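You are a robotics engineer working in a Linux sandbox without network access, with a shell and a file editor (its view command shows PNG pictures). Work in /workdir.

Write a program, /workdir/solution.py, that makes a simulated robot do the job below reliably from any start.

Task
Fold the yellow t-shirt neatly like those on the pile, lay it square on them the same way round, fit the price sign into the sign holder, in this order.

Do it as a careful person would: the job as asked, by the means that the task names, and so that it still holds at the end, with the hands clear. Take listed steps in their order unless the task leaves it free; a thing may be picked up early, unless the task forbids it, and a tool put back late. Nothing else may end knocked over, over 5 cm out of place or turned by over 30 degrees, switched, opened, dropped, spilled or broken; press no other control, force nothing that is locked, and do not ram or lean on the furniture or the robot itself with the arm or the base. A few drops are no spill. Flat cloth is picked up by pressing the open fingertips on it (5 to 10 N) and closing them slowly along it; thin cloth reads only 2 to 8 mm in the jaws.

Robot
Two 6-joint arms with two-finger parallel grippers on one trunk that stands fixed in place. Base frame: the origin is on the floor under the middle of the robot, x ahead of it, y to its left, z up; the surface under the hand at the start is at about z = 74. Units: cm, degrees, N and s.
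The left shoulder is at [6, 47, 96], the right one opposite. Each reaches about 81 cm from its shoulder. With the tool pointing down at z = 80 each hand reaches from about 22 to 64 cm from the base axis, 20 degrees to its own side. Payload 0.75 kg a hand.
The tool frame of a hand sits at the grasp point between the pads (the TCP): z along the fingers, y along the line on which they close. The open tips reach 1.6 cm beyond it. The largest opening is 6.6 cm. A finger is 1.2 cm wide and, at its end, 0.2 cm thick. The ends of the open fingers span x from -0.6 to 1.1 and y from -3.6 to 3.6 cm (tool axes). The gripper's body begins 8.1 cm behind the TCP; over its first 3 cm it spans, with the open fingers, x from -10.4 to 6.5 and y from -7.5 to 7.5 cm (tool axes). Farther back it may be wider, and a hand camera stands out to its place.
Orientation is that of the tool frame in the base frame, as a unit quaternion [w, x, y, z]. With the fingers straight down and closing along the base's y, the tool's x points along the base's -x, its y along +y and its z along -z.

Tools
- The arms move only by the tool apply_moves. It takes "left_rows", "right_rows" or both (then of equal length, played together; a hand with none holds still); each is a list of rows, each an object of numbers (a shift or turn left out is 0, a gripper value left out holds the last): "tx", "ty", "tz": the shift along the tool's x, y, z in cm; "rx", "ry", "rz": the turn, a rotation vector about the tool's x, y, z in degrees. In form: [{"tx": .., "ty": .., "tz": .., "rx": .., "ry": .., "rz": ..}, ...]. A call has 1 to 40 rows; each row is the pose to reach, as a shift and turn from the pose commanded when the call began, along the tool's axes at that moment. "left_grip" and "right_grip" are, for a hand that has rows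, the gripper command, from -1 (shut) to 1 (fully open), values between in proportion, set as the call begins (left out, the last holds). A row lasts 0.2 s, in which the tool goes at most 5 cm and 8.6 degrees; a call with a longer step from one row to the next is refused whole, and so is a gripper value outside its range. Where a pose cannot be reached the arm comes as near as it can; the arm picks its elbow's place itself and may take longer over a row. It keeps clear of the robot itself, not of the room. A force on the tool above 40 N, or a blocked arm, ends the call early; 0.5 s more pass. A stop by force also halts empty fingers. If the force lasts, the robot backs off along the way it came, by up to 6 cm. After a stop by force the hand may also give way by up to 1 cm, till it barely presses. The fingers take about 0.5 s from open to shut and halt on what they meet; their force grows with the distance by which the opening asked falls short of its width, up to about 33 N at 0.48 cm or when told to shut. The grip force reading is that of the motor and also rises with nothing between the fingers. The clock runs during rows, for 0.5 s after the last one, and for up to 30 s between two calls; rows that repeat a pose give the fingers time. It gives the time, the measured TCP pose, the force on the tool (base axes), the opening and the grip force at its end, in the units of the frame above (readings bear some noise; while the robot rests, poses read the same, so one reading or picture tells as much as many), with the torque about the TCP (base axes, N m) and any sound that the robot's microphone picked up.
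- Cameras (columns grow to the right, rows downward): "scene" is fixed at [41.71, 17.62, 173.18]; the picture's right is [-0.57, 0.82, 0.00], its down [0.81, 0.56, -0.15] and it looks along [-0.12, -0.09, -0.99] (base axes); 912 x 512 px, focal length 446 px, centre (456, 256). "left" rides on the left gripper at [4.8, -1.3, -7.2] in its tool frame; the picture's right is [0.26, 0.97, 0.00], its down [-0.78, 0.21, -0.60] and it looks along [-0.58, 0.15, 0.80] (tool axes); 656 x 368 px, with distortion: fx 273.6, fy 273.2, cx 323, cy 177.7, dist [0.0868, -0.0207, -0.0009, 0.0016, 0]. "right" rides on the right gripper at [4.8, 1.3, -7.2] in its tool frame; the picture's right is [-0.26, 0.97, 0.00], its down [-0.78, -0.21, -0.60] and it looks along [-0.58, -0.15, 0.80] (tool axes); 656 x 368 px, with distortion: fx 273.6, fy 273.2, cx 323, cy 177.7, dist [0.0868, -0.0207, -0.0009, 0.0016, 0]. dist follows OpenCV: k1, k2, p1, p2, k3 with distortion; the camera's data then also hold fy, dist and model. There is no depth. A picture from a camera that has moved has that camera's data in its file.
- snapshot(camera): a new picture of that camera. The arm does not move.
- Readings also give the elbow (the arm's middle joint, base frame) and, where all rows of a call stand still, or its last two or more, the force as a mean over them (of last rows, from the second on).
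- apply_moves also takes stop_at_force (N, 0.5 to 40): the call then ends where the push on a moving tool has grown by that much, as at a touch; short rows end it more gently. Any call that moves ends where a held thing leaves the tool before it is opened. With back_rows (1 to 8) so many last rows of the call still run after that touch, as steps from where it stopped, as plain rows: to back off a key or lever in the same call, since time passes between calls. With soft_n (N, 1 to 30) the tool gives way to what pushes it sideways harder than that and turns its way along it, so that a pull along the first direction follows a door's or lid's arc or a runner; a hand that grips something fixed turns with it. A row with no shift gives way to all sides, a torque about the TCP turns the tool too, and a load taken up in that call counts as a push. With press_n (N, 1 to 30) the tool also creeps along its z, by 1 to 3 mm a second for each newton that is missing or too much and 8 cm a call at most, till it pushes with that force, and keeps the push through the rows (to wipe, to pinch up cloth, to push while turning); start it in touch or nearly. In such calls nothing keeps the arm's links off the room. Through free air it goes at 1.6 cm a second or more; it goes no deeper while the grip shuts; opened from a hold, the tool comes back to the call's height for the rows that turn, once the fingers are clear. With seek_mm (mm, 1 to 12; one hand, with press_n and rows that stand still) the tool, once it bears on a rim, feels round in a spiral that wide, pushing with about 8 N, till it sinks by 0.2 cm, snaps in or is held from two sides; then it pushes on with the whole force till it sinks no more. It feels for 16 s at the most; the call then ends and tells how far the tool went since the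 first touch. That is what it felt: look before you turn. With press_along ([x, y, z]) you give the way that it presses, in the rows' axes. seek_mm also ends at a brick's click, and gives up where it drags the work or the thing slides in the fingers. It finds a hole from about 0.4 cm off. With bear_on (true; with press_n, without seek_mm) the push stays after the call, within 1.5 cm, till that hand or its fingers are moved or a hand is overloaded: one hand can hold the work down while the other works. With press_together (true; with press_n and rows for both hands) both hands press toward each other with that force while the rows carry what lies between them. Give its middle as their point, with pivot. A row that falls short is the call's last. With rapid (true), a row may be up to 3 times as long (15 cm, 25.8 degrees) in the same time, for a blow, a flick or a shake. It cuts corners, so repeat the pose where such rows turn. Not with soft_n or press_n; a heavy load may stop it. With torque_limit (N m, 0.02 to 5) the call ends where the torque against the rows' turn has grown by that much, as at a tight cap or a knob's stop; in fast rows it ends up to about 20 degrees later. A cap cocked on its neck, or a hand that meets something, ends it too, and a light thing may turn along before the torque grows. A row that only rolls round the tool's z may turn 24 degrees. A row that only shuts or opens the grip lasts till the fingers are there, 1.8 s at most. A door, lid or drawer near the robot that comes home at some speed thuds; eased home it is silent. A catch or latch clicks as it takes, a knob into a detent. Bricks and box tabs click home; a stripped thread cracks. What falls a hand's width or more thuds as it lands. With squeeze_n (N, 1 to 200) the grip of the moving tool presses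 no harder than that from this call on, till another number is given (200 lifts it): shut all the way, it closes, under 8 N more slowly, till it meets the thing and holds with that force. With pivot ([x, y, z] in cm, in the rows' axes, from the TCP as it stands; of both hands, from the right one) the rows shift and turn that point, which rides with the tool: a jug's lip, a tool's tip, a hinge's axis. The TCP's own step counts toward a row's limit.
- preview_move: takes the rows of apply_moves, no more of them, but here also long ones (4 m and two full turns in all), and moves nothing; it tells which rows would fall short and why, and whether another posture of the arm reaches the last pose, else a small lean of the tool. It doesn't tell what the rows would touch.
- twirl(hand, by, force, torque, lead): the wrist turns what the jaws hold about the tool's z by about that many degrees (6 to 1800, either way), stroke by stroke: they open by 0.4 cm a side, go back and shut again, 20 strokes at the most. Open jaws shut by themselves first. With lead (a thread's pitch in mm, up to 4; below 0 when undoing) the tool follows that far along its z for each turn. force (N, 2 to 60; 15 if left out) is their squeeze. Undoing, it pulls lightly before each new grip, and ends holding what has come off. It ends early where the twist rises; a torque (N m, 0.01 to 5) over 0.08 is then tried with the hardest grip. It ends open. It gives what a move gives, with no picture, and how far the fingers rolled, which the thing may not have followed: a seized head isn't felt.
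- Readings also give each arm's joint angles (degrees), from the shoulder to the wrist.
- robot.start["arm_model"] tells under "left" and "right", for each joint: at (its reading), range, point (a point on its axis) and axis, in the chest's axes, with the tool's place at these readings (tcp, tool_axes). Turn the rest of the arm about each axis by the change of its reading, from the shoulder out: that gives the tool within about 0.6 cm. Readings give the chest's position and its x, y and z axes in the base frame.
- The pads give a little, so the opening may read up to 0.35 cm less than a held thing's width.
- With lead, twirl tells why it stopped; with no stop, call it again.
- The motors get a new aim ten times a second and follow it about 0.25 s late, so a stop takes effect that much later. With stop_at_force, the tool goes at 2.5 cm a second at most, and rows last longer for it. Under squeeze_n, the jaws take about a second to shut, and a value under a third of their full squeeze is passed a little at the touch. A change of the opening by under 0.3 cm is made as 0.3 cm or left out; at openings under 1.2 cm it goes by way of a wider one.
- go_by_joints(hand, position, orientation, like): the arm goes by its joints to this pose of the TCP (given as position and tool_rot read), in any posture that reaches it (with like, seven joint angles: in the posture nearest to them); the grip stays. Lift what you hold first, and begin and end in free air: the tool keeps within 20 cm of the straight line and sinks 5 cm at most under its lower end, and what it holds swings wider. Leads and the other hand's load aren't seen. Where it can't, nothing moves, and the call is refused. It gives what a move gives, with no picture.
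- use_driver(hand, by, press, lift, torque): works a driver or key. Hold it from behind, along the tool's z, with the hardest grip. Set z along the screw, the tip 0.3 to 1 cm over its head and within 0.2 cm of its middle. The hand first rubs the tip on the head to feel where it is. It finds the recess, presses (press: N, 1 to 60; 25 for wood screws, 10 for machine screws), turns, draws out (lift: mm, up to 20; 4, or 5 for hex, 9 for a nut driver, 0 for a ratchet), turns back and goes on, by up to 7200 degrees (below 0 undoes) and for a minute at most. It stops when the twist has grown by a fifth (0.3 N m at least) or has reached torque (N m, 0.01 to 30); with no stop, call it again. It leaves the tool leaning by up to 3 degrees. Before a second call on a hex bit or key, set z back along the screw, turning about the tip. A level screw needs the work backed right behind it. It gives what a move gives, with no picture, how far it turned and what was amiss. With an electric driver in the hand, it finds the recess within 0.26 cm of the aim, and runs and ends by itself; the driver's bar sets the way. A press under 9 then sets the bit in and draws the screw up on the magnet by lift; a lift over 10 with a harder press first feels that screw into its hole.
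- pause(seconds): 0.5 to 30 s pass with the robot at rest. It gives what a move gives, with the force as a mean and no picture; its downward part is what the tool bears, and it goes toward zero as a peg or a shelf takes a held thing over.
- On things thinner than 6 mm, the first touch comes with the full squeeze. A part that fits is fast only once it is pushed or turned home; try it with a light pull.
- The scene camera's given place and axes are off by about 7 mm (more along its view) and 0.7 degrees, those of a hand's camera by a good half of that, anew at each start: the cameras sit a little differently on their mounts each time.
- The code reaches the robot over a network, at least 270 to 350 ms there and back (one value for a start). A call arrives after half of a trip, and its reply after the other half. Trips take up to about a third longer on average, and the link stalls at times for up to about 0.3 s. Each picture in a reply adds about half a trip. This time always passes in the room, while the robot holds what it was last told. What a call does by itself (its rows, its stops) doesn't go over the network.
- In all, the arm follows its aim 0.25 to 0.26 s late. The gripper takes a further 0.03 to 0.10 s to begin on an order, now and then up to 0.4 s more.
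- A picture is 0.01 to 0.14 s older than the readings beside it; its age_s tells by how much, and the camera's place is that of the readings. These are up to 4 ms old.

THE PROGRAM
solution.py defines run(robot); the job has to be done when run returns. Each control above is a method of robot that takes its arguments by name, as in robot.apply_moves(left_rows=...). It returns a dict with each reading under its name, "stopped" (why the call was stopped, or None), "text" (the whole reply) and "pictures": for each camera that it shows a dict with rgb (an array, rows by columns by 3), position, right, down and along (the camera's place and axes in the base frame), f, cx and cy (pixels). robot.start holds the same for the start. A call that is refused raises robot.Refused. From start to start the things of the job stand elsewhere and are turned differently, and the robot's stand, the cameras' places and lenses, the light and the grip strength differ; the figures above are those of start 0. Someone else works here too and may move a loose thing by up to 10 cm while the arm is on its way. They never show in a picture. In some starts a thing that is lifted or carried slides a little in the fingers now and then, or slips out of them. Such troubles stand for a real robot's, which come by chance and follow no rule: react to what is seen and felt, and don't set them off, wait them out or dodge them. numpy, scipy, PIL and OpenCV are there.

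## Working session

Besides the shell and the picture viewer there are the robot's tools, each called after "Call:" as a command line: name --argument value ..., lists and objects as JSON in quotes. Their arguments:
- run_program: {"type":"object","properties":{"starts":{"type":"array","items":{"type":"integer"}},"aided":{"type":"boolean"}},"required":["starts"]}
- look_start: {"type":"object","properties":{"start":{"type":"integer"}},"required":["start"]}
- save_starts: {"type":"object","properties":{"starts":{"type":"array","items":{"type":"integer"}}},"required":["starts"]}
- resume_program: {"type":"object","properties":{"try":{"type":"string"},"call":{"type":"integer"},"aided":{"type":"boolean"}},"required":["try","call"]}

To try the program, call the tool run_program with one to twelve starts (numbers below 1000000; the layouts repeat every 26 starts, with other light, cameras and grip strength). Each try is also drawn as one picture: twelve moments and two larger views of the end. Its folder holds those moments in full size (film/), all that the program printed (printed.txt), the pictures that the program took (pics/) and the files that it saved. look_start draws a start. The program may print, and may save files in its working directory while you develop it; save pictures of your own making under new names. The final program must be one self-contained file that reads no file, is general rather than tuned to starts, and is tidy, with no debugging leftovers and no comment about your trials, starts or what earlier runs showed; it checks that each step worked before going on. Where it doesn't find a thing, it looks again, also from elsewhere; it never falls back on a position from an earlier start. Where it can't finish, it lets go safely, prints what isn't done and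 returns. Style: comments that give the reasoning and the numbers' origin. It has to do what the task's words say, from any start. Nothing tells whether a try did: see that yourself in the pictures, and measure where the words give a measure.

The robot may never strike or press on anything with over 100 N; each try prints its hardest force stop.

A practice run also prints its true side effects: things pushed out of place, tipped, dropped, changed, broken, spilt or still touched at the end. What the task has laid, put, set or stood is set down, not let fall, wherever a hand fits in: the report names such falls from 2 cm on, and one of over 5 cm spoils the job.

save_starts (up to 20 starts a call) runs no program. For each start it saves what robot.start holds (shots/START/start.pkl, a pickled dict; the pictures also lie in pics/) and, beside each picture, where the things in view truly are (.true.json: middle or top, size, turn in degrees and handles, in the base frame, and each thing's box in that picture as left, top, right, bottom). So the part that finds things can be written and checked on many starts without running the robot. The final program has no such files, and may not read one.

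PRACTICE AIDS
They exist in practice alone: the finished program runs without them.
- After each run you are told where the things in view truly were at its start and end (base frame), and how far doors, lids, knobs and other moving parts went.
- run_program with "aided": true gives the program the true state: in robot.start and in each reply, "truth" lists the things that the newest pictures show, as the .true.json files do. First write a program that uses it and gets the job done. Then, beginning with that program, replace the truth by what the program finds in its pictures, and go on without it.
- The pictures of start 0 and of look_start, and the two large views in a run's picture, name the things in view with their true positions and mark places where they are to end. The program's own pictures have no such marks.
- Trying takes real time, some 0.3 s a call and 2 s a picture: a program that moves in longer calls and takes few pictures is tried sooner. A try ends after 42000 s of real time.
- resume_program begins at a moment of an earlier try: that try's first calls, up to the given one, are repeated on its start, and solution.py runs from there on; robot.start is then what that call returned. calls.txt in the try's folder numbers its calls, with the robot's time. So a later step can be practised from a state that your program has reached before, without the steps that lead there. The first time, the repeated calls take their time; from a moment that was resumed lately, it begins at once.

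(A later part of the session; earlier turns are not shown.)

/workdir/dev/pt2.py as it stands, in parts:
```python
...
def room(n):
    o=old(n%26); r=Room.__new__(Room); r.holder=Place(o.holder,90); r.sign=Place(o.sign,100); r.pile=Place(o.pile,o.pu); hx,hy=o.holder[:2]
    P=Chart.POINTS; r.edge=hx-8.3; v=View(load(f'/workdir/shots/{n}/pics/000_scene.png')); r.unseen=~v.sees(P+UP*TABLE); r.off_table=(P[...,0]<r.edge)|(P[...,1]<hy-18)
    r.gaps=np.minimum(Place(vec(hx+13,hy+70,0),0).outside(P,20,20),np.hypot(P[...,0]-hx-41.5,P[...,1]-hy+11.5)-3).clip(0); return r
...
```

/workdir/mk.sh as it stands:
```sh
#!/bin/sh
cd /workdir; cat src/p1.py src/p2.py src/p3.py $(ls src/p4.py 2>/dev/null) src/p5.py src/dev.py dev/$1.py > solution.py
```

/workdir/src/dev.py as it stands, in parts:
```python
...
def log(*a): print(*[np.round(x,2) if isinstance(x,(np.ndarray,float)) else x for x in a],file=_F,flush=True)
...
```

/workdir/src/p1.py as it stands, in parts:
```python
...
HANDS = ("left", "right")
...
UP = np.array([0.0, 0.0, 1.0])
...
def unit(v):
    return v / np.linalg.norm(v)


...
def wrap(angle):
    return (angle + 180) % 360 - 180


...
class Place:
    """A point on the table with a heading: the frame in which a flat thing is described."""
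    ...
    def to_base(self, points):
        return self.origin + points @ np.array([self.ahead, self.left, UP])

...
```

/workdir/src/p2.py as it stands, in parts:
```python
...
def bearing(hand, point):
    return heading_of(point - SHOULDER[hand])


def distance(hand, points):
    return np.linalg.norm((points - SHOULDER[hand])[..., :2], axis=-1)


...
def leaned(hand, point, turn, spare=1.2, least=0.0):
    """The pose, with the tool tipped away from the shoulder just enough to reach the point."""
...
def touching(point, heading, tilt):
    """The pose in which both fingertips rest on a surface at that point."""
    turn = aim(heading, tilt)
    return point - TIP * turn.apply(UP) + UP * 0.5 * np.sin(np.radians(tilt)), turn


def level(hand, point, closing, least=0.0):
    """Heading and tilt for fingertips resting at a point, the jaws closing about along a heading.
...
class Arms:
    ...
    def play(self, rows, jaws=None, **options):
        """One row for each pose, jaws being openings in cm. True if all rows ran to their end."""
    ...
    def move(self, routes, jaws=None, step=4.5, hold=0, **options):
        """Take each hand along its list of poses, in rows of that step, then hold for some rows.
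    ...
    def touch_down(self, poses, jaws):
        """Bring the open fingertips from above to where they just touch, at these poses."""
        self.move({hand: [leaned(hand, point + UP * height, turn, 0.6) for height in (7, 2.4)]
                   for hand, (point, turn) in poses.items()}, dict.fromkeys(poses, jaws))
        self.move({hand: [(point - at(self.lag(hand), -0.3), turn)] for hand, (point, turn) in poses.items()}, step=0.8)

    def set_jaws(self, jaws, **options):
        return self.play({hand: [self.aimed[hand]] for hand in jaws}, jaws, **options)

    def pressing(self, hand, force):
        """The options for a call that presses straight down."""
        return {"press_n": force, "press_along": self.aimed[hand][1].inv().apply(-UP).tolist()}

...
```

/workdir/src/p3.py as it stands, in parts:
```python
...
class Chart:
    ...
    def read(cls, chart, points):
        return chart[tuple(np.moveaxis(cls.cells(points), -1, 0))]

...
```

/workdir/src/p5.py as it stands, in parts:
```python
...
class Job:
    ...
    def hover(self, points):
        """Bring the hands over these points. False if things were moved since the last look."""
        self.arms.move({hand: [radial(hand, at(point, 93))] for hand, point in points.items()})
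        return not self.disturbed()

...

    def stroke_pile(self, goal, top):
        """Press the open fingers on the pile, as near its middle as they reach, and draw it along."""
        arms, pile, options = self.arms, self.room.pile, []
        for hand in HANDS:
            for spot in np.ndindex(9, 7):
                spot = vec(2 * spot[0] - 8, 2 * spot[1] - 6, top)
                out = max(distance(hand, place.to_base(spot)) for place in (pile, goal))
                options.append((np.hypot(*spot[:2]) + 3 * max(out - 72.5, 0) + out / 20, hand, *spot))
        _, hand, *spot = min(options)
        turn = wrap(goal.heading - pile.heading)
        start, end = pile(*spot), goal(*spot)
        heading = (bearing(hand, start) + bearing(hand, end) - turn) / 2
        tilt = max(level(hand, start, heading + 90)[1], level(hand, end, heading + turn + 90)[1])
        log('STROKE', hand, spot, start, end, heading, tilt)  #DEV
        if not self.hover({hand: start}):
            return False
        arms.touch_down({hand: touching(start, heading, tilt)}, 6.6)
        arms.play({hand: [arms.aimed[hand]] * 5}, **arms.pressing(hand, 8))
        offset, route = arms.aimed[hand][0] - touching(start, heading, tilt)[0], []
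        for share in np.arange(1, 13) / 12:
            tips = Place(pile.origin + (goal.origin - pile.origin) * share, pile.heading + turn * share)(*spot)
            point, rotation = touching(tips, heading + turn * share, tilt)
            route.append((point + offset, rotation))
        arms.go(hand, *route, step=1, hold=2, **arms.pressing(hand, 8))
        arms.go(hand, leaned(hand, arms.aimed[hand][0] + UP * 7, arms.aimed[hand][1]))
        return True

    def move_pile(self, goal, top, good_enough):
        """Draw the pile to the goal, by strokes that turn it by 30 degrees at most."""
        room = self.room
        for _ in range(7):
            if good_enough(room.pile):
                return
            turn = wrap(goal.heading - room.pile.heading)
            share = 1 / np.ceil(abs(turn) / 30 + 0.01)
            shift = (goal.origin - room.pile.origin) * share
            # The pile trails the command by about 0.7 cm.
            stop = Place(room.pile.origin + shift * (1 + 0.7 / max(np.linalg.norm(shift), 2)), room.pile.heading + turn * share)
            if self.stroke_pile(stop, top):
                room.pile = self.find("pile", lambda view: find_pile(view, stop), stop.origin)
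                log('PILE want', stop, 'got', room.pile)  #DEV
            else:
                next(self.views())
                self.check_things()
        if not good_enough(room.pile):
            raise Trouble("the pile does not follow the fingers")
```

Call:
run_program --starts '[2,18,23,25,15,6]' --aided true

```text
start 2: the program ran to its end; ended at 74 s after 37 calls; force stops 0; side effects: none; picture: runs/024_start2/film.png
truly, at the start (base frame, cm): yellow t-shirt middle [53.9, 14.6, 77.2], its own corners (two of the hem, then the upper outer ends) [[45.9, 12.1, 74.2], [52.5, 14.8, 74.2], [60.0, 5.0, 74.1], [47.2, 21.2, 74.1]], the middle of its top edge [61.9, 13.2, 74.5], 19% lying open; price sign middle [37.7, -30.6, 76.5], turned -76.0 degrees; sign holder top [33.5, -19.0, 74.6], turned -90.0 degrees; folded yellow t-shirt middle [55.6, -19.7, 77.1], turned -88.0 degrees; folded yellow t-shirt middle [55.5, -19.4, 75.0], turned -91.0 degrees; lacquer tin middle [41.0, -46.0, 77.1], turned 0.0 degrees; lacquer tin middle [42.0, -56.0, 77.1], turned 0.0 degrees
truly, at the end (base frame, cm): yellow t-shirt middle [53.9, 14.6, 77.2], its own corners (two of the hem, then the upper outer ends) [[45.9, 12.1, 74.2], [52.5, 14.8, 74.2], [60.0, 5.0, 74.1], [47.2, 21.2, 74.1]], the middle of its top edge [61.9, 13.2, 74.5], 19% lying open; price sign middle [37.7, -30.6, 76.5], turned -76.0 degrees; sign holder top [33.5, -19.0, 74.6], turned -90.0 degrees; lacquer tin middle [40.5, -66.0, 77.1], turned 0.0 degrees; lacquer tin middle [42.0, -56.0, 77.1], turned 0.0 degrees; lacquer tin middle [41.0, -46.0, 77.1], turned 0.0 degrees; striped napkin middle [45.9, 51.3, 76.5], its own corners [[38.1, 52.8, 74.1], [42.0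, 45.0, 74.2], [41.5, 42.2, 74.1], [56.1, 55.6, 75.0]], 19% lying open
to (50.9 -11.5 h-9.4) got (51.3 -11.9 h-7.1)
to (54.9 -19.5 h-0.4) got (54.0 -19.5 h-1.1)

start 18: the program ran to its end; ended at 167 s after 88 calls; force stops 0; side effects: fair pile was pushed out of place; picture: runs/024_start18/film.png
truly, at the start (base frame, cm): yellow t-shirt middle [56.0, 39.6, 77.2], its own corners (two of the hem, then the upper outer ends) [[47.8, 38.0, 74.2], [54.7, 40.0, 74.2], [61.0, 29.4, 74.1], [50.0, 46.9, 74.1]], the middle of its top edge [63.8, 37.3, 74.5], 19% lying open; price sign middle [50.3, -12.3, 76.5], turned -67.0 degrees; sign holder top [43.5, 1.0, 74.6], turned -90.0 degrees; lacquer tin middle [51.0, -26.0, 77.1], turned 0.0 degrees; folded yellow t-shirt middle [65.9, 6.9, 77.1], turned -109.0 degrees; folded yellow t-shirt middle [65.7, 7.5, 75.0], turned -112.0 degrees; lacquer tin middle [52.0, -36.0, 77.1], turned 0.0 degrees
truly, at the end (base frame, cm): yellow t-shirt middle [56.0, 39.6, 77.2], its own corners (two of the hem, then the upper outer ends) [[47.8, 38.0, 74.2], [54.7, 40.0, 74.2], [61.0, 29.4, 74.1], [50.0, 46.9, 74.1]], the middle of its top edge [63.8, 37.3, 74.5], 19% lying open; price sign middle [50.3, -12.3, 76.5], turned -67.0 degrees; sign holder top [43.5, 1.0, 74.6], turned -90.0 degrees; lacquer tin middle [50.5, -46.0, 77.1], turned 0.0 degrees; striped napkin middle [55.9, 71.3, 76.5], its own corners [[48.1, 72.8, 74.1], [52.1, 65.0, 74.2], [51.5, 62.2, 74.1], [66.1, 75.6, 75.0]], 19% lying open
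EXC Trouble('the pile does not follow the fingers')

start 23: the program ran to its end; ended at 174 s after 87 calls; force stops 0; side effects: none; picture: runs/024_start23/film.png
truly, at the start (base frame, cm): yellow t-shirt middle [57.9, 29.6, 77.2], its own corners (two of the hem, then the upper outer ends) [[49.6, 29.2, 74.2], [56.7, 30.1, 74.2], [61.4, 18.7, 74.1], [53.1, 37.7, 74.1]], the middle of its top edge [65.3, 26.2, 74.5], 19% lying open; price sign middle [46.4, -18.3, 76.5], turned -68.0 degrees; sign holder top [43.5, -9.0, 74.6], turned -90.0 degrees
truly, at the end (base frame, cm): yellow t-shirt middle [57.9, 29.6, 77.2], its own corners (two of the hem, then the upper outer ends) [[49.6, 29.2, 74.2], [56.7, 30.1, 74.2], [61.4, 18.7, 74.1], [53.1, 37.7, 74.1]], the middle of its top edge [65.3, 26.2, 74.5], 19% lying open; price sign middle [46.4, -18.3, 76.5], turned -68.0 degrees; sign holder top [43.5, -9.0, 74.6], turned -90.0 degrees; lacquer tin middle [50.5, -56.0, 77.1], turned 0.0 degrees; striped napkin middle [55.9, 61.3, 76.5], its own corners [[48.1, 62.8, 74.1], [52.0, 55.0, 74.2], [51.5, 52.2, 74.1], [66.1, 65.6, 75.0]], 19% lying open; lacquer tin middle [52.0, -46.0, 77.1], turned 0.0 degrees
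EXC Trouble('the pile does not follow the fingers')

start 25: the program ran to its end; ended at 171 s after 87 calls; force stops 0; side effects: fair pile was pushed out of place; picture: runs/024_start25/film.png
truly, at the start (base frame, cm): yellow t-shirt middle [57.1, 24.5, 77.2], its own corners (two of the hem, then the upper outer ends) [[48.9, 25.7, 74.2], [56.0, 25.3, 74.2], [58.5, 13.2, 74.1], [54.0, 33.3, 74.1]], the middle of its top edge [63.7, 19.8, 74.5], 19% lying open; price sign middle [46.6, -17.8, 76.5], turned -70.0 degrees; sign holder top [43.5, -4.0, 74.6], turned -90.0 degrees; lacquer tin middle [51.0, -31.0, 77.1], turned 0.0 degrees
truly, at the end (base frame, cm): yellow t-shirt middle [57.1, 24.5, 77.2], its own corners (two of the hem, then the upper outer ends) [[48.9, 25.7, 74.2], [56.0, 25.3, 74.2], [58.5, 13.2, 74.1], [54.0, 33.3, 74.1]], the middle of its top edge [63.7, 19.8, 74.5], 19% lying open; price sign middle [46.6, -17.8, 76.5], turned -70.0 degrees; sign holder top [43.5, -4.0, 74.6], turned -90.0 degrees; lacquer tin middle [50.5, -51.0, 77.1], turned 0.0 degrees; striped napkin middle [55.9, 66.3, 76.5], its own corners [[48.1, 67.8, 74.1], [52.1, 60.0, 74.2], [51.5, 57.2, 74.1], [66.1, 70.6, 75.0]], 19% lying open; lacquer tin middle [52.0, -41.0, 77.1], turned 0.0 degrees
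EXC Trouble('the pile does not follow the fingers')

start 15: the program ran to its end; ended at 78 s after 38 calls; force stops 0; side effects: none; picture: runs/024_start15/film.png
truly, at the start (base frame, cm): yellow t-shirt middle [53.2, 30.0, 77.2], its own corners (two of the hem, then the upper outer ends) [[45.1, 32.1, 74.2], [52.2, 30.9, 74.2], [53.3, 18.6, 74.1], [51.0, 39.1, 74.1]], the middle of its top edge [59.2, 24.6, 74.5], 19% lying open; price sign middle [52.0, -11.2, 76.5], turned -58.0 degrees; sign holder top [38.5, 1.0, 74.6], turned -90.0 degrees; lacquer tin middle [46.0, -26.0, 77.1], turned 0.0 degrees; lacquer tin middle [47.0, -36.0, 77.1], turned 0.0 degrees
truly, at the end (base frame, cm): yellow t-shirt middle [53.2, 30.0, 77.1], its own corners (two of the hem, then the upper outer ends) [[45.1, 32.1, 74.2], [52.2, 30.9, 74.2], [53.2, 18.5, 74.3], [51.0, 39.1, 74.1]], the middle of its top edge [59.3, 24.6, 74.5], 19% lying open; price sign middle [52.0, -11.2, 76.5], turned -58.0 degrees; sign holder top [38.5, 1.0, 74.6], turned -90.0 degrees; lacquer tin middle [45.5, -46.0, 77.1], turned 0.0 degrees; striped napkin middle [50.9, 71.3, 76.5], its own corners [[43.0, 72.8, 74.1], [47.0, 65.0, 74.2], [46.5, 62.3, 74.1], [61.0, 75.6, 75.0]], 19% lying open; lacquer tin middle [47.0, -36.0, 77.1], turned 0.0 degrees
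to (56.3 7.5 h-6.6) got (56.3 7.3 h-6.7)
to (68.3 7.5 h-24.6) got (68.3 7.4 h-24.8)

start 6: the program ran to its end; ended at 170 s after 87 calls; force stops 0; side effects: none; picture: runs/024_start6/film.png
truly, at the start (base frame, cm): yellow t-shirt middle [59.9, 24.5, 77.2], its own corners (two of the hem, then the upper outer ends) [[51.6, 24.1, 74.2], [58.7, 25.0, 74.2], [63.3, 13.6, 74.1], [55.2, 32.6, 74.1]], the middle of its top edge [67.3, 21.0, 74.5], 19% lying open; price sign middle [36.8, -11.0, 76.5], turned -74.0 degrees; sign holder top [38.5, -4.0, 74.6], turned -90.0 degrees; folded yellow t-shirt middle [57.5, 2.2, 77.1], turned -90.0 degrees; folded yellow t-shirt middle [57.3, 2.4, 75.0], turned -92.0 degrees; lacquer tin middle [46.0, -31.0, 77.1], turned 0.0 degrees; lacquer tin middle [47.0, -41.0, 77.1], turned 0.0 degrees
truly, at the end (base frame, cm): yellow t-shirt middle [59.9, 24.5, 77.1], its own corners (two of the hem, then the upper outer ends) [[51.6, 24.1, 74.2], [58.7, 25.0, 74.2], [62.7, 14.3, 74.1], [55.2, 32.6, 74.1]], the middle of its top edge [67.3, 21.0, 74.5], 19% lying open; price sign middle [36.8, -11.0, 76.5], turned -74.0 degrees; sign holder top [38.5, -4.0, 74.6], turned -90.0 degrees; lacquer tin middle [45.5, -51.0, 77.1], turned 0.0 degrees; striped napkin middle [50.9, 66.3, 76.5], its own corners [[43.1, 67.8, 74.1], [47.1, 60.0, 74.2], [46.5, 57.2, 74.1], [61.1, 70.6, 75.0]], 19% lying open; lacquer tin middle [47.0, -41.0, 77.1], turned 0.0 degrees
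EXC Trouble('the pile does not follow the fingers')
```

```bash
cd /workdir; for n in 2 18 23 25 15 6; do echo == $n; grep "PLAN\|SURVEY\|STROKE\|PILE\|DIST" runs/024_start$n/log.txt | sed 's/np.float64//g' | cut -c1-150; done; grep -A8 STROKE runs/024_start6/log.txt | head -24 | cut -c1-220
```

```text
== 2
SURVEY (33.6 -19.2 h88.5) (37.6 -30.8 h105.7) (54.9 -19.5 h-0.4) edge 24.75
PLAN -4.86 right (50.9 -11.5 h-9.4)
STROKE right [(0.0), (0.0), (78.2)] [ 54.9  -19.54  78.2 ] [ 50.58 -10.91  78.2 ] 38.66 0.0
DISTURBED 1.06
PILE want (50.6 -10.9 h-9.4) got (51.3 -11.9 h-7.1)
STROKE right [(0.0), (0.0), (78.2)] [ 51.29 -11.86  78.2 ] [ 55.19 -20.17  78.2 ] 29.87 0.0
DISTURBED 9.31
PILE want (55.2 -20.2 h-0.4) got (54.0 -19.5 h-1.1)
== 18
SURVEY (43.7 0.7 h89.6) (50.6 -12.5 h111.4) (65.5 7.2 h-22.2) edge 35.0
PLAN 20.57 right (61.5 4.2 h-97.2)
STROKE left [(0.0), (0.0), (78.2)] [65.52  7.2  78.2 ] [63.72  5.85 78.2 ] -22.13 37.5
DISTURBED 0.0
PILE want (63.7 5.8 h-47.2) got (63.5 7.3 h-27.5)
STROKE left [(0.0), (0.0), (78.2)] [63.54  7.29 78.2 ] [62.63  5.9  78.2 ] -23.67 32.5
DISTURBED 0.0
PILE want (62.6 5.9 h-50.8) got (62.2 6.8 h-27.6)
STROKE left [(0.0), (0.0), (78.2)] [62.15  6.82 78.2 ] [61.87  5.64 78.2 ] -24.44 30.0
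DISTURBED 0.0
PILE want (61.9 5.6 h-50.8) got (61.5 6.6 h-29.4)
STROKE left [(0.0), (0.0), (78.2)] [61.53  6.6  78.2 ] [61.53  5.52 78.2 ] -25.09 30.0
DISTURBED 0.0
PILE want (61.5 5.5 h-52.0) got (60.5 6.9 h-32.2)
STROKE left [(0.0), (0.0), (78.2)] [60.55  6.91 78.2 ] [60.98  5.69 78.2 ] -25.78 27.5
DISTURBED 0.0
PILE want (61.0 5.7 h-53.9) got (60.7 6.6 h-32.8)
STROKE left [(0.0), (0.0), (78.2)] [60.66  6.62 78.2 ] [61.05  5.53 78.2 ] -25.98 30.0
DISTURBED 0.06
PILE want (61.0 5.5 h-54.3) got (60.3 6.6 h-33.9)
STROKE left [(0.0), (0.0), (78.2)] [60.29  6.62 78.2 ] [60.84  5.53 78.2 ] -26.32 27.5
DISTURBED 0.06
PILE want (60.8 5.5 h-55.0) got (60.0 6.7 h-34.9)
    j.move_pile(g,PILE_TOP,lambda p:p.near(g,1.2,6)); print('to',g,'got',r.pile)
== 23
SURVEY (44.0 -9.3 h90.5) (47.2 -19.2 h114.2) (66.2 -10.2 h8.4) edge 35.5
PLAN 3.47 right (64.2 -13.2 h-51.6)
STROKE right [(0.0), (0.0), (78.2)] [ 66.18 -10.18  78.2 ] [ 65.28 -11.53  78.2 ] 41.18 35.0
DISTURBED 0.0
PILE want (65.3 -11.5 h-11.6) got (65.6 -10.7 h8.5)
STROKE right [(0.0), (0.0), (78.2)] [ 65.6  -10.72  78.2 ] [ 64.96 -11.82  78.2 ] 41.1 32.5
DISTURBED 0.0
PILE want (65.0 -11.8 h-11.5) got (65.6 -11.1 h7.9)
STROKE right [(0.0), (0.0), (78.2)] [ 65.55 -11.07  78.2 ] [ 64.62 -12.49  78.2 ] 45.67 32.5
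DISTURBED 0.0
PILE want (64.6 -12.5 h-21.9) got (65.5 -11.5 h6.8)
STROKE right [(0.0), (0.0), (78.2)] [ 65.52 -11.54  78.2 ] [ 64.61 -12.65  78.2 ] 45.19 30.0
DISTURBED 0.0
PILE want (64.6 -12.6 h-22.4) got (65.4 -11.6 h6.8)
STROKE right [(0.0), (0.0), (78.2)] [ 65.44 -11.57  78.2 ] [ 64.59 -12.66  78.2 ] 45.2 30.0
DISTURBED 0.0
PILE want (64.6 -12.7 h-22.4) got (65.0 -11.8 h6.5)
STROKE right [(0.0), (0.0), (78.2)] [ 64.98 -11.79  78.2 ] [ 64.44 -12.73  78.2 ] 45.13 30.0
DISTURBED 0.0
PILE want (64.4 -12.7 h-22.6) got (64.7 -12.0 h5.4)
STROKE right [(0.0), (0.0), (78.2)] [ 64.68 -12.03  78.2 ] [ 64.34 -12.8   78.2 ] 44.84 27.5
DISTURBED 0.0
PILE want (64.3 -12.8 h-23.1) got (64.9 -11.9 h3.6)
    j.move_pile(g,PILE_TOP,lambda p:p.near(g,1.2,6)); print('to',g,'got',r.pile)
== 25
SURVEY (44.5 -3.5 h90.0) (47.5 -17.1 h109.6) (64.8 -1.1 h22.8) edge 35.5
PLAN 13.19 right (62.8 -11.1 h-52.2)
STROKE right [(-2.0), (0.0), (78.2)] [63.   -1.92 78.2 ] [62.04 -5.09 78.2 ] 50.07 42.5
DISTURBED 0.0
PILE want (64.0 -5.2 h-2.2) got (64.5 -1.5 h23.3)
STROKE right [(-2.0), (0.0), (78.2)] [62.7  -2.32 78.2 ] [61.85 -5.36 78.2 ] 50.06 40.0
DISTURBED 0.0
PILE want (63.8 -5.4 h-1.9) got (64.2 -2.5 h22.9)
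STROKE right [(-2.0), (0.0), (78.2)] [62.4 -3.3 78.2] [61.67 -6.01 78.2 ] 49.58 37.5
DISTURBED 0.0
PILE want (63.7 -6.1 h-2.2) got (63.7 -3.7 h23.7)
STROKE right [(0.0), (0.0), (78.2)] [63.72 -3.65 78.2 ] [63.35 -6.84 78.2 ] 48.6 40.0
DISTURBED 0.0
PILE want (63.3 -6.8 h-1.6) got (63.5 -5.1 h22.2)
STROKE right [(0.0), (0.0), (78.2)] [63.49 -5.09 78.2 ] [63.2 -7.8 78.2] 47.67 37.5
DISTURBED 0.0
PILE want (63.2 -7.8 h-2.6) got (63.4 -6.1 h22.5)
STROKE right [(0.0), (0.0), (78.2)] [63.4  -6.08 78.2 ] [63.15 -8.36 78.2 ] 47.23 35.0
DISTURBED 0.0
PILE want (63.1 -8.4 h-2.4) got (63.2 -6.7 h22.7)
STROKE right [(0.0), (0.0), (78.2)] [63.24 -6.73 78.2 ] [63.06 -8.72 78.2 ] 46.97 32.5
DISTURBED 0.0
PILE want (63.1 -8.7 h-2.3) got (63.4 -7.2 h23.6)
    j.move_pile(g,PILE_TOP,lambda p:p.near(g,1.2,6)); print('to',g,'got',r.pile)
== 15
SURVEY (38.8 0.8 h90.1) (52.4 -11.3 h120.7) (68.3 7.5 h-24.6) edge 28.75
PLAN 7.48 left (56.3 7.5 h-6.6)
STROKE left [(-2.0), (0.0), (78.2)] [66.48  8.35 78.2 ] [53.61  7.74 78.2 ] -45.05 40.0
DISTURBED 0.25
PILE want (55.6 7.5 h-6.6) got (56.3 7.3 h-6.7)
STROKE left [(-2.0), (0.0), (78.2)] [54.36  7.51 78.2 ] [67.18  8.36 78.2 ] -26.82 42.5
DISTURBED 0.0
PILE want (69.0 7.5 h-24.6) got (68.3 7.4 h-24.8)
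== 6
SURVEY (38.5 -4.0 h90.0) (37.2 -10.7 h105.3) (57.0 2.9 h0.9) edge 29.25
PLAN 0.48 left (56.0 4.9 h-17.1)
STROKE left [(0.0), (0.0), (78.2)] [57.02  2.95 78.2 ] [55.71  5.57 78.2 ] -31.31 25.0
DISTURBED 0.0
PILE want (55.7 5.6 h-17.1) got (56.3 4.6 h0.2)
STROKE left [(0.0), (0.0), (78.2)] [56.33  4.58 78.2 ] [55.92  5.08 78.2 ] -31.43 20.0
DISTURBED 0.0
PILE want (55.9 5.1 h-17.1) got (56.4 4.6 h-0.2)
STROKE left [(0.0), (0.0), (78.2)] [56.37  4.62 78.2 ] [55.9   5.06 78.2 ] -31.6 20.0
DISTURBED 0.0
PILE want (55.9 5.1 h-17.1) got (56.5 4.7 h0.1)
STROKE left [(0.0), (0.0), (78.2)] [56.46  4.68 78.2 ] [55.87  5.04 78.2 ] -31.39 20.0
DISTURBED 0.0
PILE want (55.9 5.0 h-17.1) got (56.4 4.7 h0.0)
STROKE left [(0.0), (0.0), (78.2)] [56.43  4.73 78.2 ] [55.88  5.02 78.2 ] -31.45 20.0
DISTURBED 0.0
PILE want (55.9 5.0 h-17.1) got (56.4 4.7 h-0.4)
STROKE left [(0.0), (0.0), (78.2)] [56.42  4.71 78.2 ] [55.88  5.03 78.2 ] -31.64 20.0
DISTURBED 0.0
PILE want (55.9 5.0 h-17.1) got (56.4 4.7 h0.0)
STROKE left [(0.0), (0.0), (78.2)] [56.45  4.7  78.2 ] [55.87  5.04 78.2 ] -31.45 20.0
DISTURBED 0.0
PILE want (55.9 5.0 h-17.1) got (56.3 4.8 h-0.5)
    j.move_pile(g,PILE_TOP,lambda p:p.near(g,1.2,6)); print('to',g,'got',r.pile)
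STROKE left [np.float64(0.0), np.float64(0.0), np.float64(78.2)] [57.02  2.95 78.2 ] [55.71  5.57 78.2 ] -31.31 25.0
[18 hover t=36.8 w=42] l [57.   3.4 91.7] e[-0.3  0.4 -1.3] F[-6  4 -1] o0.0 g17.5 q[38  3 61  0] 
  snap 19 scene ('own', [[51.6, 24.1, 74.2], [58.7, 25.0, 74.2], [63.3, 13.6, 74.1], [55.2, 32.6, 74.1]], [67.3, 21.0, 74.5], 84.4) ([57.5, 2.2], 0.0) ([57.3, 2.4], -2.0)
DISTURBED 0.0
[20 stroke_pile t=39.0 w=44] l [56.6  3.6 81.6] e[-0.1  0.2 -0.6] F[1 0 1] o6.55 g0.0 q[39 -2 56 13] 
[21 stroke_pile t=40.5 w=51] l [56.7  3.6 79.7] e[-0.3  0.3 -0.4] F[-6  5  5] o6.59 g0.5 q[38 -3 55 13] 
[22 stroke_pile t=42.3 w=67] l [56.8  3.4 79.6] e[-0.1  0.2 -0.5] F[-5  4  7] o6.59 g0.5 q[38 -3 54 13] 
[23 stroke_pile t=46.0 w=93] l [55.6  5.1 79.7] e[-0.2 -1.2 -0.1] F[ 5 -8  9] o6.51 g0.1 q[ 55  10  44 -15] 
[24 stroke_pile t=47.2 w=103] l [55.1  6.2 82.6] e[-0.4  1.3 -4.1] F[ 0  0 -2] o6.55 g0.1 q[ 52   9  53 -14] 
--
STROKE left [np.float64(0.0), np.float64(0.0), np.float64(78.2)] [56.33  4.58 78.2 ] [55.92  5.08 78.2 ] -31.43 20.0
[28 hover t=56.4 w=118] l [56.4  5.  92. ] e[-0.2  0.4 -1. ] F[-5  5 -2] o6.55 g0.1 q[36  3 67  0] 
  snap 29 scene ('own', [[51.6, 24.1, 74.2], [58.7, 25.0, 74.2], [63.1, 13.9, 74.1], [55.2, 32.6, 74.1]], [67.3, 21.0, 74.5], 84.4) ([56.7, 3.9], -1.0) ([56.6, 4.1], -3.0)
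DISTURBED 0.0
[30 stroke_pile t=58.6 w=121] l [56.2  5.1 81.7] e[ 0.1  0.2 -0.5] F[ 2 -1  1] o6.55 g0.2 q[36  0 63 10] 
[31 stroke_pile t=60.0 w=122] l [56.   5.  79.9] e[-0.   0.3 -0.2] F[0 0 5] o6.55 g0.2 q[39 -1 60 11] 
[32 stroke_pile t=61.8 w=133] l [56.1  4.9 79.5] e[ 0.   0.2 -0.6] F[-4  4  7] o6.59 g0.3 q[39 -1 59 11] 
[33 stroke_pile t=65.5 w=156] l [55.6  5.3 79.6] e[-0.3 -0.3 -0.1] F[ 0 -1 10] o6.51 g0.1 q[ 44   7  57 -11] 
[34 stroke_pile t=66.8 w=160] l [55.1  5.7 83.3] e[-0.4  0.5 -3.3] F[ 0 -1 -2] o6.55 g0.1 q[ 39   6  66 -10] 
--
STROKE left [np.float64(0.0), np.float64(0.0), np.float64(78.2)] [56.37  4.62 78.2 ] [55.9   5.06 78.2 ] -31.6 20.0
[38 hover t=76.2 w=169] l [56.6  5.  92. ] e[-0.1  0.3 -1. ] F[-6  6 -1] o6.55 g0.0 q[36  3 67  0] 
  snap 39 scene ('own', [[51.6, 24.1, 74.2], [58.7, 25.0, 74.2], [63.1, 14.0, 74.1], [55.2, 32.6, 74.1]], [67.3, 21.0, 74.5], 84.4) ([56.8, 3.9], -1.0) ([56.6, 4.1], -3.0)
DISTURBED 0.0
```

```bash
cd /workdir
python3 - <<'EOF'
p='/workdir/src/p5.py'; s=open(p).read()
a=s.index('    def stroke_pile('); b=s.index('    def move_pile(')
s=s[:a]+'''    def stroke_pile(self, goal, top):
        """Press both hands on the pile, as far apart as they reach, and draw it along."""
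        arms, pile = self.arms, self.room.pile
        grid = np.array([(ahead, left, top) for ahead in range(-8, 9) for left in range(-6, 7)])
        starts, ends = pile.to_base(grid), goal.to_base(grid)
        beyond = {hand: np.maximum(np.maximum(distance(hand, starts), distance(hand, ends)) - 72, 0) for hand in HANDS}
        spans = starts[:, None] - starts
        score = (np.linalg.norm(spans, axis=-1) + 0.2 * spans[..., 1] - 4 * (beyond["left"][:, None] + beyond["right"])
                 - 0.3 * np.linalg.norm((grid[:, None] + grid)[..., :2], axis=-1))
        picks = dict(zip(HANDS, np.unravel_index(score.argmax(), score.shape)))
        # The same tilt for both, as a call presses along the same axis of either tool.
        tilt = max(level(hand, point, bearing(hand, point) + 90, 25)[1] for hand, k in picks.items() for point in (starts[k], ends[k]))
        turn, routes = wrap(goal.heading - pile.heading), {}
        for hand, k in picks.items():
            points = [Place(pile.origin + (goal.origin - pile.origin) * share, pile.heading + turn * share)(*grid[k])
                      for share in np.linspace(0, 1, 7)]
            points.append(points[-1] + 0.9 * unit(points[-1] - points[-2]))     # the soft arms trail by that
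            routes[hand] = [touching(point, bearing(hand, point), tilt) for point in points]
        log('STROKE', [grid[k][:2] for k in picks.values()], tilt)  #DEV
        if not self.hover({hand: starts[k] for hand, k in picks.items()}):
            return False
        arms.touch_down({hand: route[0] for hand, route in routes.items()}, 3)
        arms.play({hand: [arms.aimed[hand]] * 5 for hand in HANDS}, **arms.pressing("left", 7))
        arms.move({hand: [(point + arms.aimed[hand][0] - route[0][0], rotation) for point, rotation in route[1:]]
                   for hand, route in routes.items()}, step=1.2, hold=2, **arms.pressing("left", 7))
        arms.lift(HANDS, 8)
        return True

'''+s[b:]
a=s.index('            turn = wrap(goal.heading - room.pile.heading)\n            share')
b=s.index('            if self.stroke_pile(stop, top):')
s=s[:a]+'''            turn = wrap(goal.heading - room.pile.heading)
            share = 1 / np.ceil(abs(turn) / 40 + 0.01)
            stop = Place(room.pile.origin + (goal.origin - room.pile.origin) * share, room.pile.heading + turn * share)
'''+s[b:]
s=s.replace("turn it by 30 degrees at most","turn it by 40 degrees at most").replace("for _ in range(7):","for _ in range(5):")
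open(p,'w').write(s)
p='/workdir/src/p2.py'; s=open(p).read()
s=s.replace('''    def set_jaws(self, jaws, **options):''','''    def lift(self, hands, height, **options):
        return self.move({hand: [leaned(hand, self.aimed[hand][0] + UP * height, self.aimed[hand][1])] for hand in hands}, **options)

    def set_jaws(self, jaws, **options):''')
open(p,'w').write(s)
EOF
./mk.sh e17; timeout 300 python3 dev/mock.py 23; grep "STROKE\|REACH" /tmp/mock/log.txt | head -3
```

```text
EXC Trouble('the pile does not follow the fingers')
23 ok 92.3 []
STROKE [array([-8.,  6.]), array([ 3., -6.])] 47.5
STROKE [array([-8.,  6.]), array([ 3., -6.])] 47.5
STROKE [array([-8.,  6.]), array([ 3., -6.])] 47.5
```

Call:
run_program --starts '[2,18,23,25]' --aided true

```text
start 2: the program ran to its end; ended at 110 s after 53 calls; force stops 0; side effects: none; picture: runs/025_start2/film.png
truly, at the start (base frame, cm): yellow t-shirt middle [53.9, 14.6, 77.2], its own corners (two of the hem, then the upper outer ends) [[45.9, 12.1, 74.2], [52.5, 14.8, 74.2], [60.0, 5.0, 74.1], [47.2, 21.2, 74.1]], the middle of its top edge [61.9, 13.2, 74.5], 19% lying open; price sign middle [37.7, -30.6, 76.5], turned -76.0 degrees; sign holder top [33.5, -19.0, 74.6], turned -90.0 degrees; folded yellow t-shirt middle [55.6, -19.7, 77.1], turned -88.0 degrees; folded yellow t-shirt middle [55.5, -19.4, 75.0], turned -91.0 degrees; lacquer tin middle [41.0, -46.0, 77.1], turned 0.0 degrees; lacquer tin middle [42.0, -56.0, 77.1], turned 0.0 degrees
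truly, at the end (base frame, cm): yellow t-shirt middle [53.9, 14.6, 77.2], its own corners (two of the hem, then the upper outer ends) [[45.9, 12.1, 74.2], [52.5, 14.8, 74.2], [60.0, 5.0, 74.1], [47.2, 21.2, 74.1]], the middle of its top edge [61.9, 13.2, 74.5], 19% lying open; price sign middle [37.7, -30.6, 76.5], turned -76.0 degrees; sign holder top [33.5, -19.0, 74.6], turned -90.0 degrees; lacquer tin middle [40.5, -66.0, 77.1], turned 0.0 degrees; lacquer tin middle [42.0, -56.0, 77.1], turned 0.0 degrees; lacquer tin middle [41.0, -46.0, 77.1], turned 0.0 degrees; striped napkin middle [45.9, 51.3, 76.5], its own corners [[38.1, 52.8, 74.1], [42.0, 45.0, 74.2], [41.5, 42.2, 74.1], [56.1, 55.6, 75.0]], 19% lying open
to (50.9 -13.6 h-18.4) got (50.6 -14.1 h-20.3)
to (54.9 -19.6 h-0.4) got (55.0 -19.4 h-0.4)

start 18: the program ran to its end; ended at 139 s after 73 calls; force stops 0; side effects: none; picture: runs/025_start18/film.png
truly, at the start (base frame, cm): yellow t-shirt middle [56.0, 39.6, 77.2], its own corners (two of the hem, then the upper outer ends) [[47.8, 38.0, 74.2], [54.7, 40.0, 74.2], [61.0, 29.4, 74.1], [50.0, 46.9, 74.1]], the middle of its top edge [63.8, 37.3, 74.5], 19% lying open; price sign middle [50.3, -12.3, 76.5], turned -67.0 degrees; sign holder top [43.5, 1.0, 74.6], turned -90.0 degrees; lacquer tin middle [51.0, -26.0, 77.1], turned 0.0 degrees; folded yellow t-shirt middle [65.9, 6.9, 77.1], turned -109.0 degrees; folded yellow t-shirt middle [65.7, 7.5, 75.0], turned -112.0 degrees; lacquer tin middle [52.0, -36.0, 77.1], turned 0.0 degrees
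truly, at the end (base frame, cm): yellow t-shirt middle [56.0, 39.6, 77.2], its own corners (two of the hem, then the upper outer ends) [[47.8, 38.0, 74.2], [54.7, 40.0, 74.2], [61.0, 29.4, 74.1], [50.0, 46.9, 74.1]], the middle of its top edge [63.8, 37.3, 74.5], 19% lying open; price sign middle [50.3, -12.3, 76.5], turned -67.0 degrees; sign holder top [43.5, 1.0, 74.6], turned -90.0 degrees; lacquer tin middle [50.5, -46.0, 77.1], turned 0.0 degrees; striped napkin middle [55.9, 71.3, 76.5], its own corners [[48.1, 72.8, 74.1], [52.1, 65.0, 74.2], [51.5, 62.2, 74.1], [66.1, 75.6, 75.0]], 19% lying open
EXC Trouble('the pile does not follow the fingers')

start 23: the program ran to its end; ended at 145 s after 72 calls; force stops 0; side effects: none; picture: runs/025_start23/film.png
truly, at the start (base frame, cm): yellow t-shirt middle [57.9, 29.6, 77.2], its own corners (two of the hem, then the upper outer ends) [[49.6, 29.2, 74.2], [56.7, 30.1, 74.2], [61.4, 18.7, 74.1], [53.1, 37.7, 74.1]], the middle of its top edge [65.3, 26.2, 74.5], 19% lying open; price sign middle [46.4, -18.3, 76.5], turned -68.0 degrees; sign holder top [43.5, -9.0, 74.6], turned -90.0 degrees
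truly, at the end (base frame, cm): yellow t-shirt middle [57.9, 29.6, 77.2], its own corners (two of the hem, then the upper outer ends) [[49.6, 29.2, 74.2], [56.7, 30.1, 74.2], [61.4, 18.7, 74.1], [53.1, 37.7, 74.1]], the middle of its top edge [65.3, 26.2, 74.5], 19% lying open; price sign middle [46.4, -18.3, 76.5], turned -68.0 degrees; sign holder top [43.5, -9.0, 74.6], turned -90.0 degrees; lacquer tin middle [50.5, -56.0, 77.1], turned 0.0 degrees; striped napkin middle [55.9, 61.3, 76.5], its own corners [[48.1, 62.8, 74.1], [52.0, 55.0, 74.2], [51.5, 52.2, 74.1], [66.1, 65.6, 75.0]], 19% lying open; lacquer tin middle [52.0, -46.0, 77.1], turned 0.0 degrees
EXC Trouble('the pile does not follow the fingers')

start 25: the program ran to its end; ended at 144 s after 73 calls; force stops 0; side effects: fair pile was pushed out of place; picture: runs/025_start25/film.png
truly, at the start (base frame, cm): yellow t-shirt middle [57.1, 24.5, 77.2], its own corners (two of the hem, then the upper outer ends) [[48.9, 25.7, 74.2], [56.0, 25.3, 74.2], [58.5, 13.2, 74.1], [54.0, 33.3, 74.1]], the middle of its top edge [63.7, 19.8, 74.5], 19% lying open; price sign middle [46.6, -17.8, 76.5], turned -70.0 degrees; sign holder top [43.5, -4.0, 74.6], turned -90.0 degrees; lacquer tin middle [51.0, -31.0, 77.1], turned 0.0 degrees
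truly, at the end (base frame, cm): yellow t-shirt middle [57.1, 24.5, 77.2], its own corners (two of the hem, then the upper outer ends) [[48.9, 25.7, 74.2], [56.0, 25.3, 74.2], [58.5, 13.2, 74.1], [54.0, 33.3, 74.1]], the middle of its top edge [63.7, 19.8, 74.5], 19% lying open; price sign middle [46.6, -17.8, 76.5], turned -70.0 degrees; sign holder top [43.5, -4.0, 74.6], turned -90.0 degrees; lacquer tin middle [50.5, -51.0, 77.1], turned 0.0 degrees; striped napkin middle [55.9, 66.3, 76.5], its own corners [[48.1, 67.8, 74.1], [52.1, 60.0, 74.2], [51.5, 57.2, 74.1], [66.1, 70.6, 75.0]], 19% lying open; lacquer tin middle [52.0, -41.0, 77.1], turned 0.0 degrees
EXC Trouble('the pile does not follow the fingers')
```

```bash
cd /workdir; for n in 2 18 23 25; do echo == $n; grep "PLAN\|SURVEY\|STROKE\|PILE" runs/025_start$n/log.txt | sed 's/np.float64//g' | cut -c1-150; done; grep -A9 STROKE runs/025_start23/log.txt | head -20 | cut -c1-330;  grep -A9 STROKE runs/025_start18/log.txt | head -10 | cut -c1-330
```

```text
== 2
SURVEY (33.6 -19.2 h88.6) (37.6 -30.8 h105.7) (54.9 -19.6 h-0.4) edge 24.75
PLAN -4.94 right (50.9 -13.6 h-18.4)
STROKE [array([-8.,  6.]), array([ 8., -6.])] 42.5
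PILE want (50.9 -13.6 h-18.4) got (51.2 -17.8 h4.2)
STROKE [array([-8.,  6.]), array([ 8., -6.])] 32.5
PILE want (50.9 -13.6 h-18.4) got (50.6 -14.1 h-20.3)
STROKE [array([-8.,  6.]), array([ 8., -6.])] 42.5
PILE want (54.9 -19.6 h-0.4) got (55.0 -19.4 h-0.4)
== 18
SURVEY (43.8 0.7 h89.6) (50.7 -12.5 h111.7) (65.6 7.2 h-22.2) edge 35.25
PLAN 20.13 right (60.6 5.2 h-97.2)
STROKE [array([-1.,  6.]), array([-4., -6.])] 45.0
PILE want (63.1 6.2 h-59.7) got (65.2 7.4 h-26.2)
STROKE [array([-1.,  6.]), array([-4., -6.])] 45.0
PILE want (62.9 6.3 h-61.7) got (64.5 7.5 h-32.2)
STROKE [array([-1.,  6.]), array([-3., -6.])] 45.0
PILE want (62.6 6.3 h-64.7) got (64.9 7.2 h-30.9)
STROKE [array([-2.,  6.]), array([-3., -6.])] 45.0
PILE want (62.7 6.2 h-64.1) got (64.8 7.6 h-29.2)
STROKE [array([-1.,  6.]), array([-4., -6.])] 45.0
PILE want (62.7 6.4 h-63.2) got (64.9 7.6 h-29.9)
    j.move_pile(g,PILE_TOP,lambda p:p.near(g,1.2,6)); print('to',g,'got',r.pile)
== 23
SURVEY (44.0 -9.3 h90.0) (47.2 -19.1 h114.3) (66.1 -10.1 h8.2) edge 35.5
PLAN 3.48 right (64.1 -13.1 h-51.8)
STROKE [array([-8.,  6.]), array([ 4., -6.])] 45.0
PILE want (65.1 -11.6 h-21.8) got (65.5 -11.0 h-0.7)
STROKE [array([-8.,  6.]), array([ 6., -6.])] 47.5
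PILE want (64.8 -12.0 h-26.2) got (65.5 -11.0 h-0.3)
STROKE [array([-8.,  6.]), array([ 6., -6.])] 47.5
PILE want (64.8 -12.1 h-26.0) got (65.6 -11.0 h0.1)
STROKE [array([-8.,  6.]), array([ 6., -6.])] 47.5
PILE want (64.9 -12.1 h-25.9) got (65.7 -11.0 h0.2)
STROKE [array([-8.,  6.]), array([ 6., -6.])] 47.5
PILE want (64.9 -12.1 h-25.8) got (65.7 -11.0 h0.3)
    j.move_pile(g,PILE_TOP,lambda p:p.near(g,1.2,6)); print('to',g,'got',r.pile)
== 25
SURVEY (44.5 -3.5 h90.0) (47.6 -17.0 h109.7) (64.8 -1.1 h22.8) edge 35.5
PLAN 13.19 right (62.8 -11.1 h-52.2)
STROKE [array([-5.,  6.]), array([-2., -6.])] 37.5
PILE want (63.8 -6.1 h-14.7) got (62.9 -6.1 h-16.5)
STROKE [array([-8.,  6.]), array([ 8., -6.])] 47.5
PILE want (62.8 -11.1 h-52.2) got (63.1 -6.3 h-18.0)
STROKE [array([-8.,  6.]), array([ 8., -6.])] 47.5
PILE want (62.8 -11.1 h-52.2) got (63.5 -7.0 h-21.8)
STROKE [array([-8.,  6.]), array([ 8., -6.])] 47.5
PILE want (62.8 -11.1 h-52.2) got (63.7 -7.6 h-21.5)
STROKE [array([-8.,  6.]), array([ 8., -6.])] 47.5
PILE want (62.8 -11.1 h-52.2) got (63.7 -7.7 h-21.6)
    j.move_pile(g,PILE_TOP,lambda p:p.near(g,1.2,6)); print('to',g,'got',r.pile)
STROKE [array([-8.,  6.]), array([ 4., -6.])] 45.0
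[18 hover t=38.2 w=42] l [57.5 -4.9 91.3] e[ 0.   0.5 -1.7] F[-6  6  0] o0.0 g25.0 q[34  0 41  0] | r [ 70.5 -15.4  92. ] e[-0.2 -0.3 -1.1] F[-8 -3 -1] o0.0 g25.8 q[38 -1 43  0] 
  snap 19 scene ('own', [[49.6, 29.2, 74.2], [56.7, 30.1, 74.2], [61.4, 18.7, 74.1], [53.1, 37.7, 74.1]], [65.3, 26.2, 74.5], 84.4) ([65.8, -10.1], 7.0) ([65.9, -9.4], 4.0)
DISTURBED 1.12
[20 stroke_pile t=40.4 w=45] l [56.6 -4.2 81.2] e[-0.1  0.4 -0.9] F[ 1 -1  1] o3.0 g0.2 q[45  0 28  0] | r [ 69.4 -15.7  81.4] e[-0.2 -0.2 -0.7] F[2 1 1] o3.0 g0.1 q[52 -1 25  0] 
[21 stroke_pile t=42.0 w=47] l [56.5 -4.4 78.8] e[-0.3  0.5 -1.1] F[-4  6  2] o3.0 g0.0 q[42  0 28  1] | r [ 69.5 -15.6  79.5] e[-0.4 -0.3 -0.5] F[-7 -4  5] o3.0 g0.0 q[51 -1 23  0] 
[22 stroke_pile t=44.0 w=51] l [56.8 -4.8 78.7] e[-0.   0.2 -1.3] F[-4  6  6] o3.0 g0.1 q[41  0 27  1] | r [ 69.6 -15.6  79.4] e[-0.2 -0.3 -0.6] F[-8 -5  8] o3.0 g0.1 q[51 -1 23  0] 
[23 stroke_pile t=46.7 w=58] l [60.  -2.5 78.6] e[-0.1 -0.3 -0.1] F[0 1 7] o3.0 g0.0 q[37  1 28  0] | r [ 64.8 -18.5  79.3] e[ 0.4  0.6 -0.1] F[5 2 9] o3.0 g0.0 q[76 -3  8  2] ['left hand out of reach, approached as far as the arm can: row 9 (row 9: joint 2 at its end (1 is at the shoulder); short by 0.0 cm and 0.0 degrees)']
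[24 stroke_pile t=48.1 w=60] l [59.5 -2.  81.8] e[-0.5  0.5 -4.8] F[ 2 -1 -2] o3.0 g0.1 q[36  0 37  0] | r [ 63.8 -19.3  83.4] e[-1.  -0.7 -3.9] F[ 0  1 -2] o3.0 g0.0 q[77 -2 17  1] 
[25 park t=49.7 w=62] l [60.  -2.4 91.1] e[-0.   0.1 -4.9] F[ 4 -4 -1] o3.0 g0.1 q[34  0 40  0] | r [ 64.3 -19.1  91.9] e[-0.6 -0.4 -4.1] F[ 0  0 -3] o3.0 g0.1 q[71 -2 30  0] 
--
STROKE [array([-8.,  6.]), array([ 6., -6.])] 47.5
[29 hover t=60.7 w=74] l [57.6 -4.5 91.8] e[-0.1  0.4 -1.2] F[-6  6 -1] o3.0 g0.0 q[36  0 40  0] | r [ 71.1 -17.   92.1] e[-0.  -0.3 -0.9] F[-9 -4 -2] o3.0 g0.2 q[34 -1 47  0] 
  snap 30 scene ('own', [[49.6, 29.2, 74.2], [56.7, 30.1, 74.2], [61.4, 18.7, 74.1], [53.1, 37.7, 74.1]], [65.3, 26.2, 74.5], 84.4) ([65.2, -11.0], -2.0) ([64.9, -10.9], -5.0)
DISTURBED 1.38
[31 stroke_pile t=63.0 w=77] l [56.8 -3.6 81.4] e[-0.1  0.4 -0.7] F[0 0 2] o3.0 g0.0 q[50  1 23 -1] | r [ 69.9 -17.3  81.7] e[-0.1 -0.2 -0.3] F[1 1 1] o3.0 g0.2 q[56 -2 20  1] 
[32 stroke_pile t=64.5 w=78] l [56.8 -3.9 78.9] e[-0.1  0.6 -1. ] F[-5  6  4] o3.0 g0.1 q[47  0 22  0] | r [ 69.8 -17.   79.6] e[-0.3 -0.3 -0.4] F[-6 -4  5] o3.0 g0.1 q[56 -3 18  2] 
[33 stroke_pile t=66.4 w=82] l [57.  -4.2 78.7] e[ 0.1  0.3 -1.2] F[-3  3  5] o3.0 g0.1 q[47  0 21  0] | r [ 70.  -16.9  79.4] e[-0.1 -0.1 -0.6] F[-4 -2  6] o3.0 g0.0 q[56 -3 17  2] 
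[34 stroke_pile t=69.2 w=87] l [60.4 -2.6 78.6] e[-0.1 -0.4 -0.1] F[-6  5  8] o3.0 g0.0 q[39  0 23  1] | r [ 65.6 -19.9  79.2] e[ 0.3  0.4 -0.2] F[4 2 9] o3.0 g0.0 q[78 -2  4  1] 
[35 stroke_pile t=70.4 w=90] l [59.9 -2.1 81.4] e[-0.6  0.5 -5.2] F[-1  0 -2] o3.0 g0.0 q[38  0 32  1] | r [ 64.5 -20.4  83.8] e[-1.1 -0.5 -3.4] F[ 3  2 -2] o3.0 g0.0 q[79 -2 13  1] 
STROKE [array([-1.,  6.]), array([-4., -6.])] 45.0
[19 hover t=37.4 w=42] l [67.  13.1 91.9] e[-0.1  0.2 -1.1] F[-8  5 -1] o0.0 g19.9 q[36 -2 53  0] | r [59.1  3.4 91.8] e[-0.3 -0.  -1.3] F[-5 -5  0] o0.0 g19.5 q[37 -1 38  1] 
  snap 20 scene ('own', [[47.8, 38.0, 74.2], [54.7, 40.0, 74.2], [61.0, 29.4, 74.1], [50.0, 46.9, 74.1]], [63.8, 37.3, 74.5], 84.4) ([65.9, 6.9], -19.0) ([65.7, 7.5], -22.0)
DISTURBED 0.0
[21 stroke_pile t=39.5 w=44] l [65.8 13.4 81.6] e[-0.2  0.1 -0.4] F[ 1 -1  1] o2.99 g0.1 q[62 -1 20  0] | r [58.3  2.6 81.4] e[-0.4 -0.  -0.6] F[1 2 0] o2.99 g0.0 q[44 -1 29  1] 
[22 stroke_pile t=40.9 w=46] l [65.7 13.5 79.3] e[-0.4  0.3 -0.7] F[-3  3  3] o2.99 g0.1 q[62 -1 18  0] | r [58.5  2.7 79.5] e[-0.4 -0.  -0.5] F[-8 -8  6] o2.99 g0.5 q[42 -1 28  0] 
[23 stroke_pile t=42.8 w=50] l [65.9 13.4 79.1] e[-0.2  0.3 -0.9] F[-6  4  7] o2.99 g0.1 q[62 -1 17  0] | r [58.6  2.8 79.4] e[-0.3  0.1 -0.6] F[-10  -9   7] o3.03 g0.5 q[41 -1 28  0] 
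[24 stroke_pile t=45.5 w=56] l [67.1  9.5 79.1] e[ 0.3 -0.  -0. ] F[-5  4  8] o2.99 g0.1 q[48 -1 23  0] | r [55.6  6.  79.3] e[ 1.1 -0.9 -0.1] F[-4 -9  8] o2.92 g0.0 q[42 -1 27  0] 
[25 stroke_pile t=46.7 w=59] l [66.4 10.  82.4] e[-0.8  0.4 -4.7] F[ 5 -2 -1] o2.99 g0.1 q[49 -1 30  0] | r [54.2  6.1 82.3] e[-1.4  0.1 -5. ] F[ 1  0 -3] o2.99 g0.1 q[42 -1 34  0] 
[26 park t=48.0 w=60] l [66.7  9.8 90.9] e[-0.5  0.2 -5.1] F[ 0  1 -3] o2.99 g0.1 q[40 -1 44 -1] | r [54.6  6.6 91. ] e[-1.   0.7 -5. ] F[ 2  2 -1] o2.99 g0.0 q[36 -1 42  0] 
```

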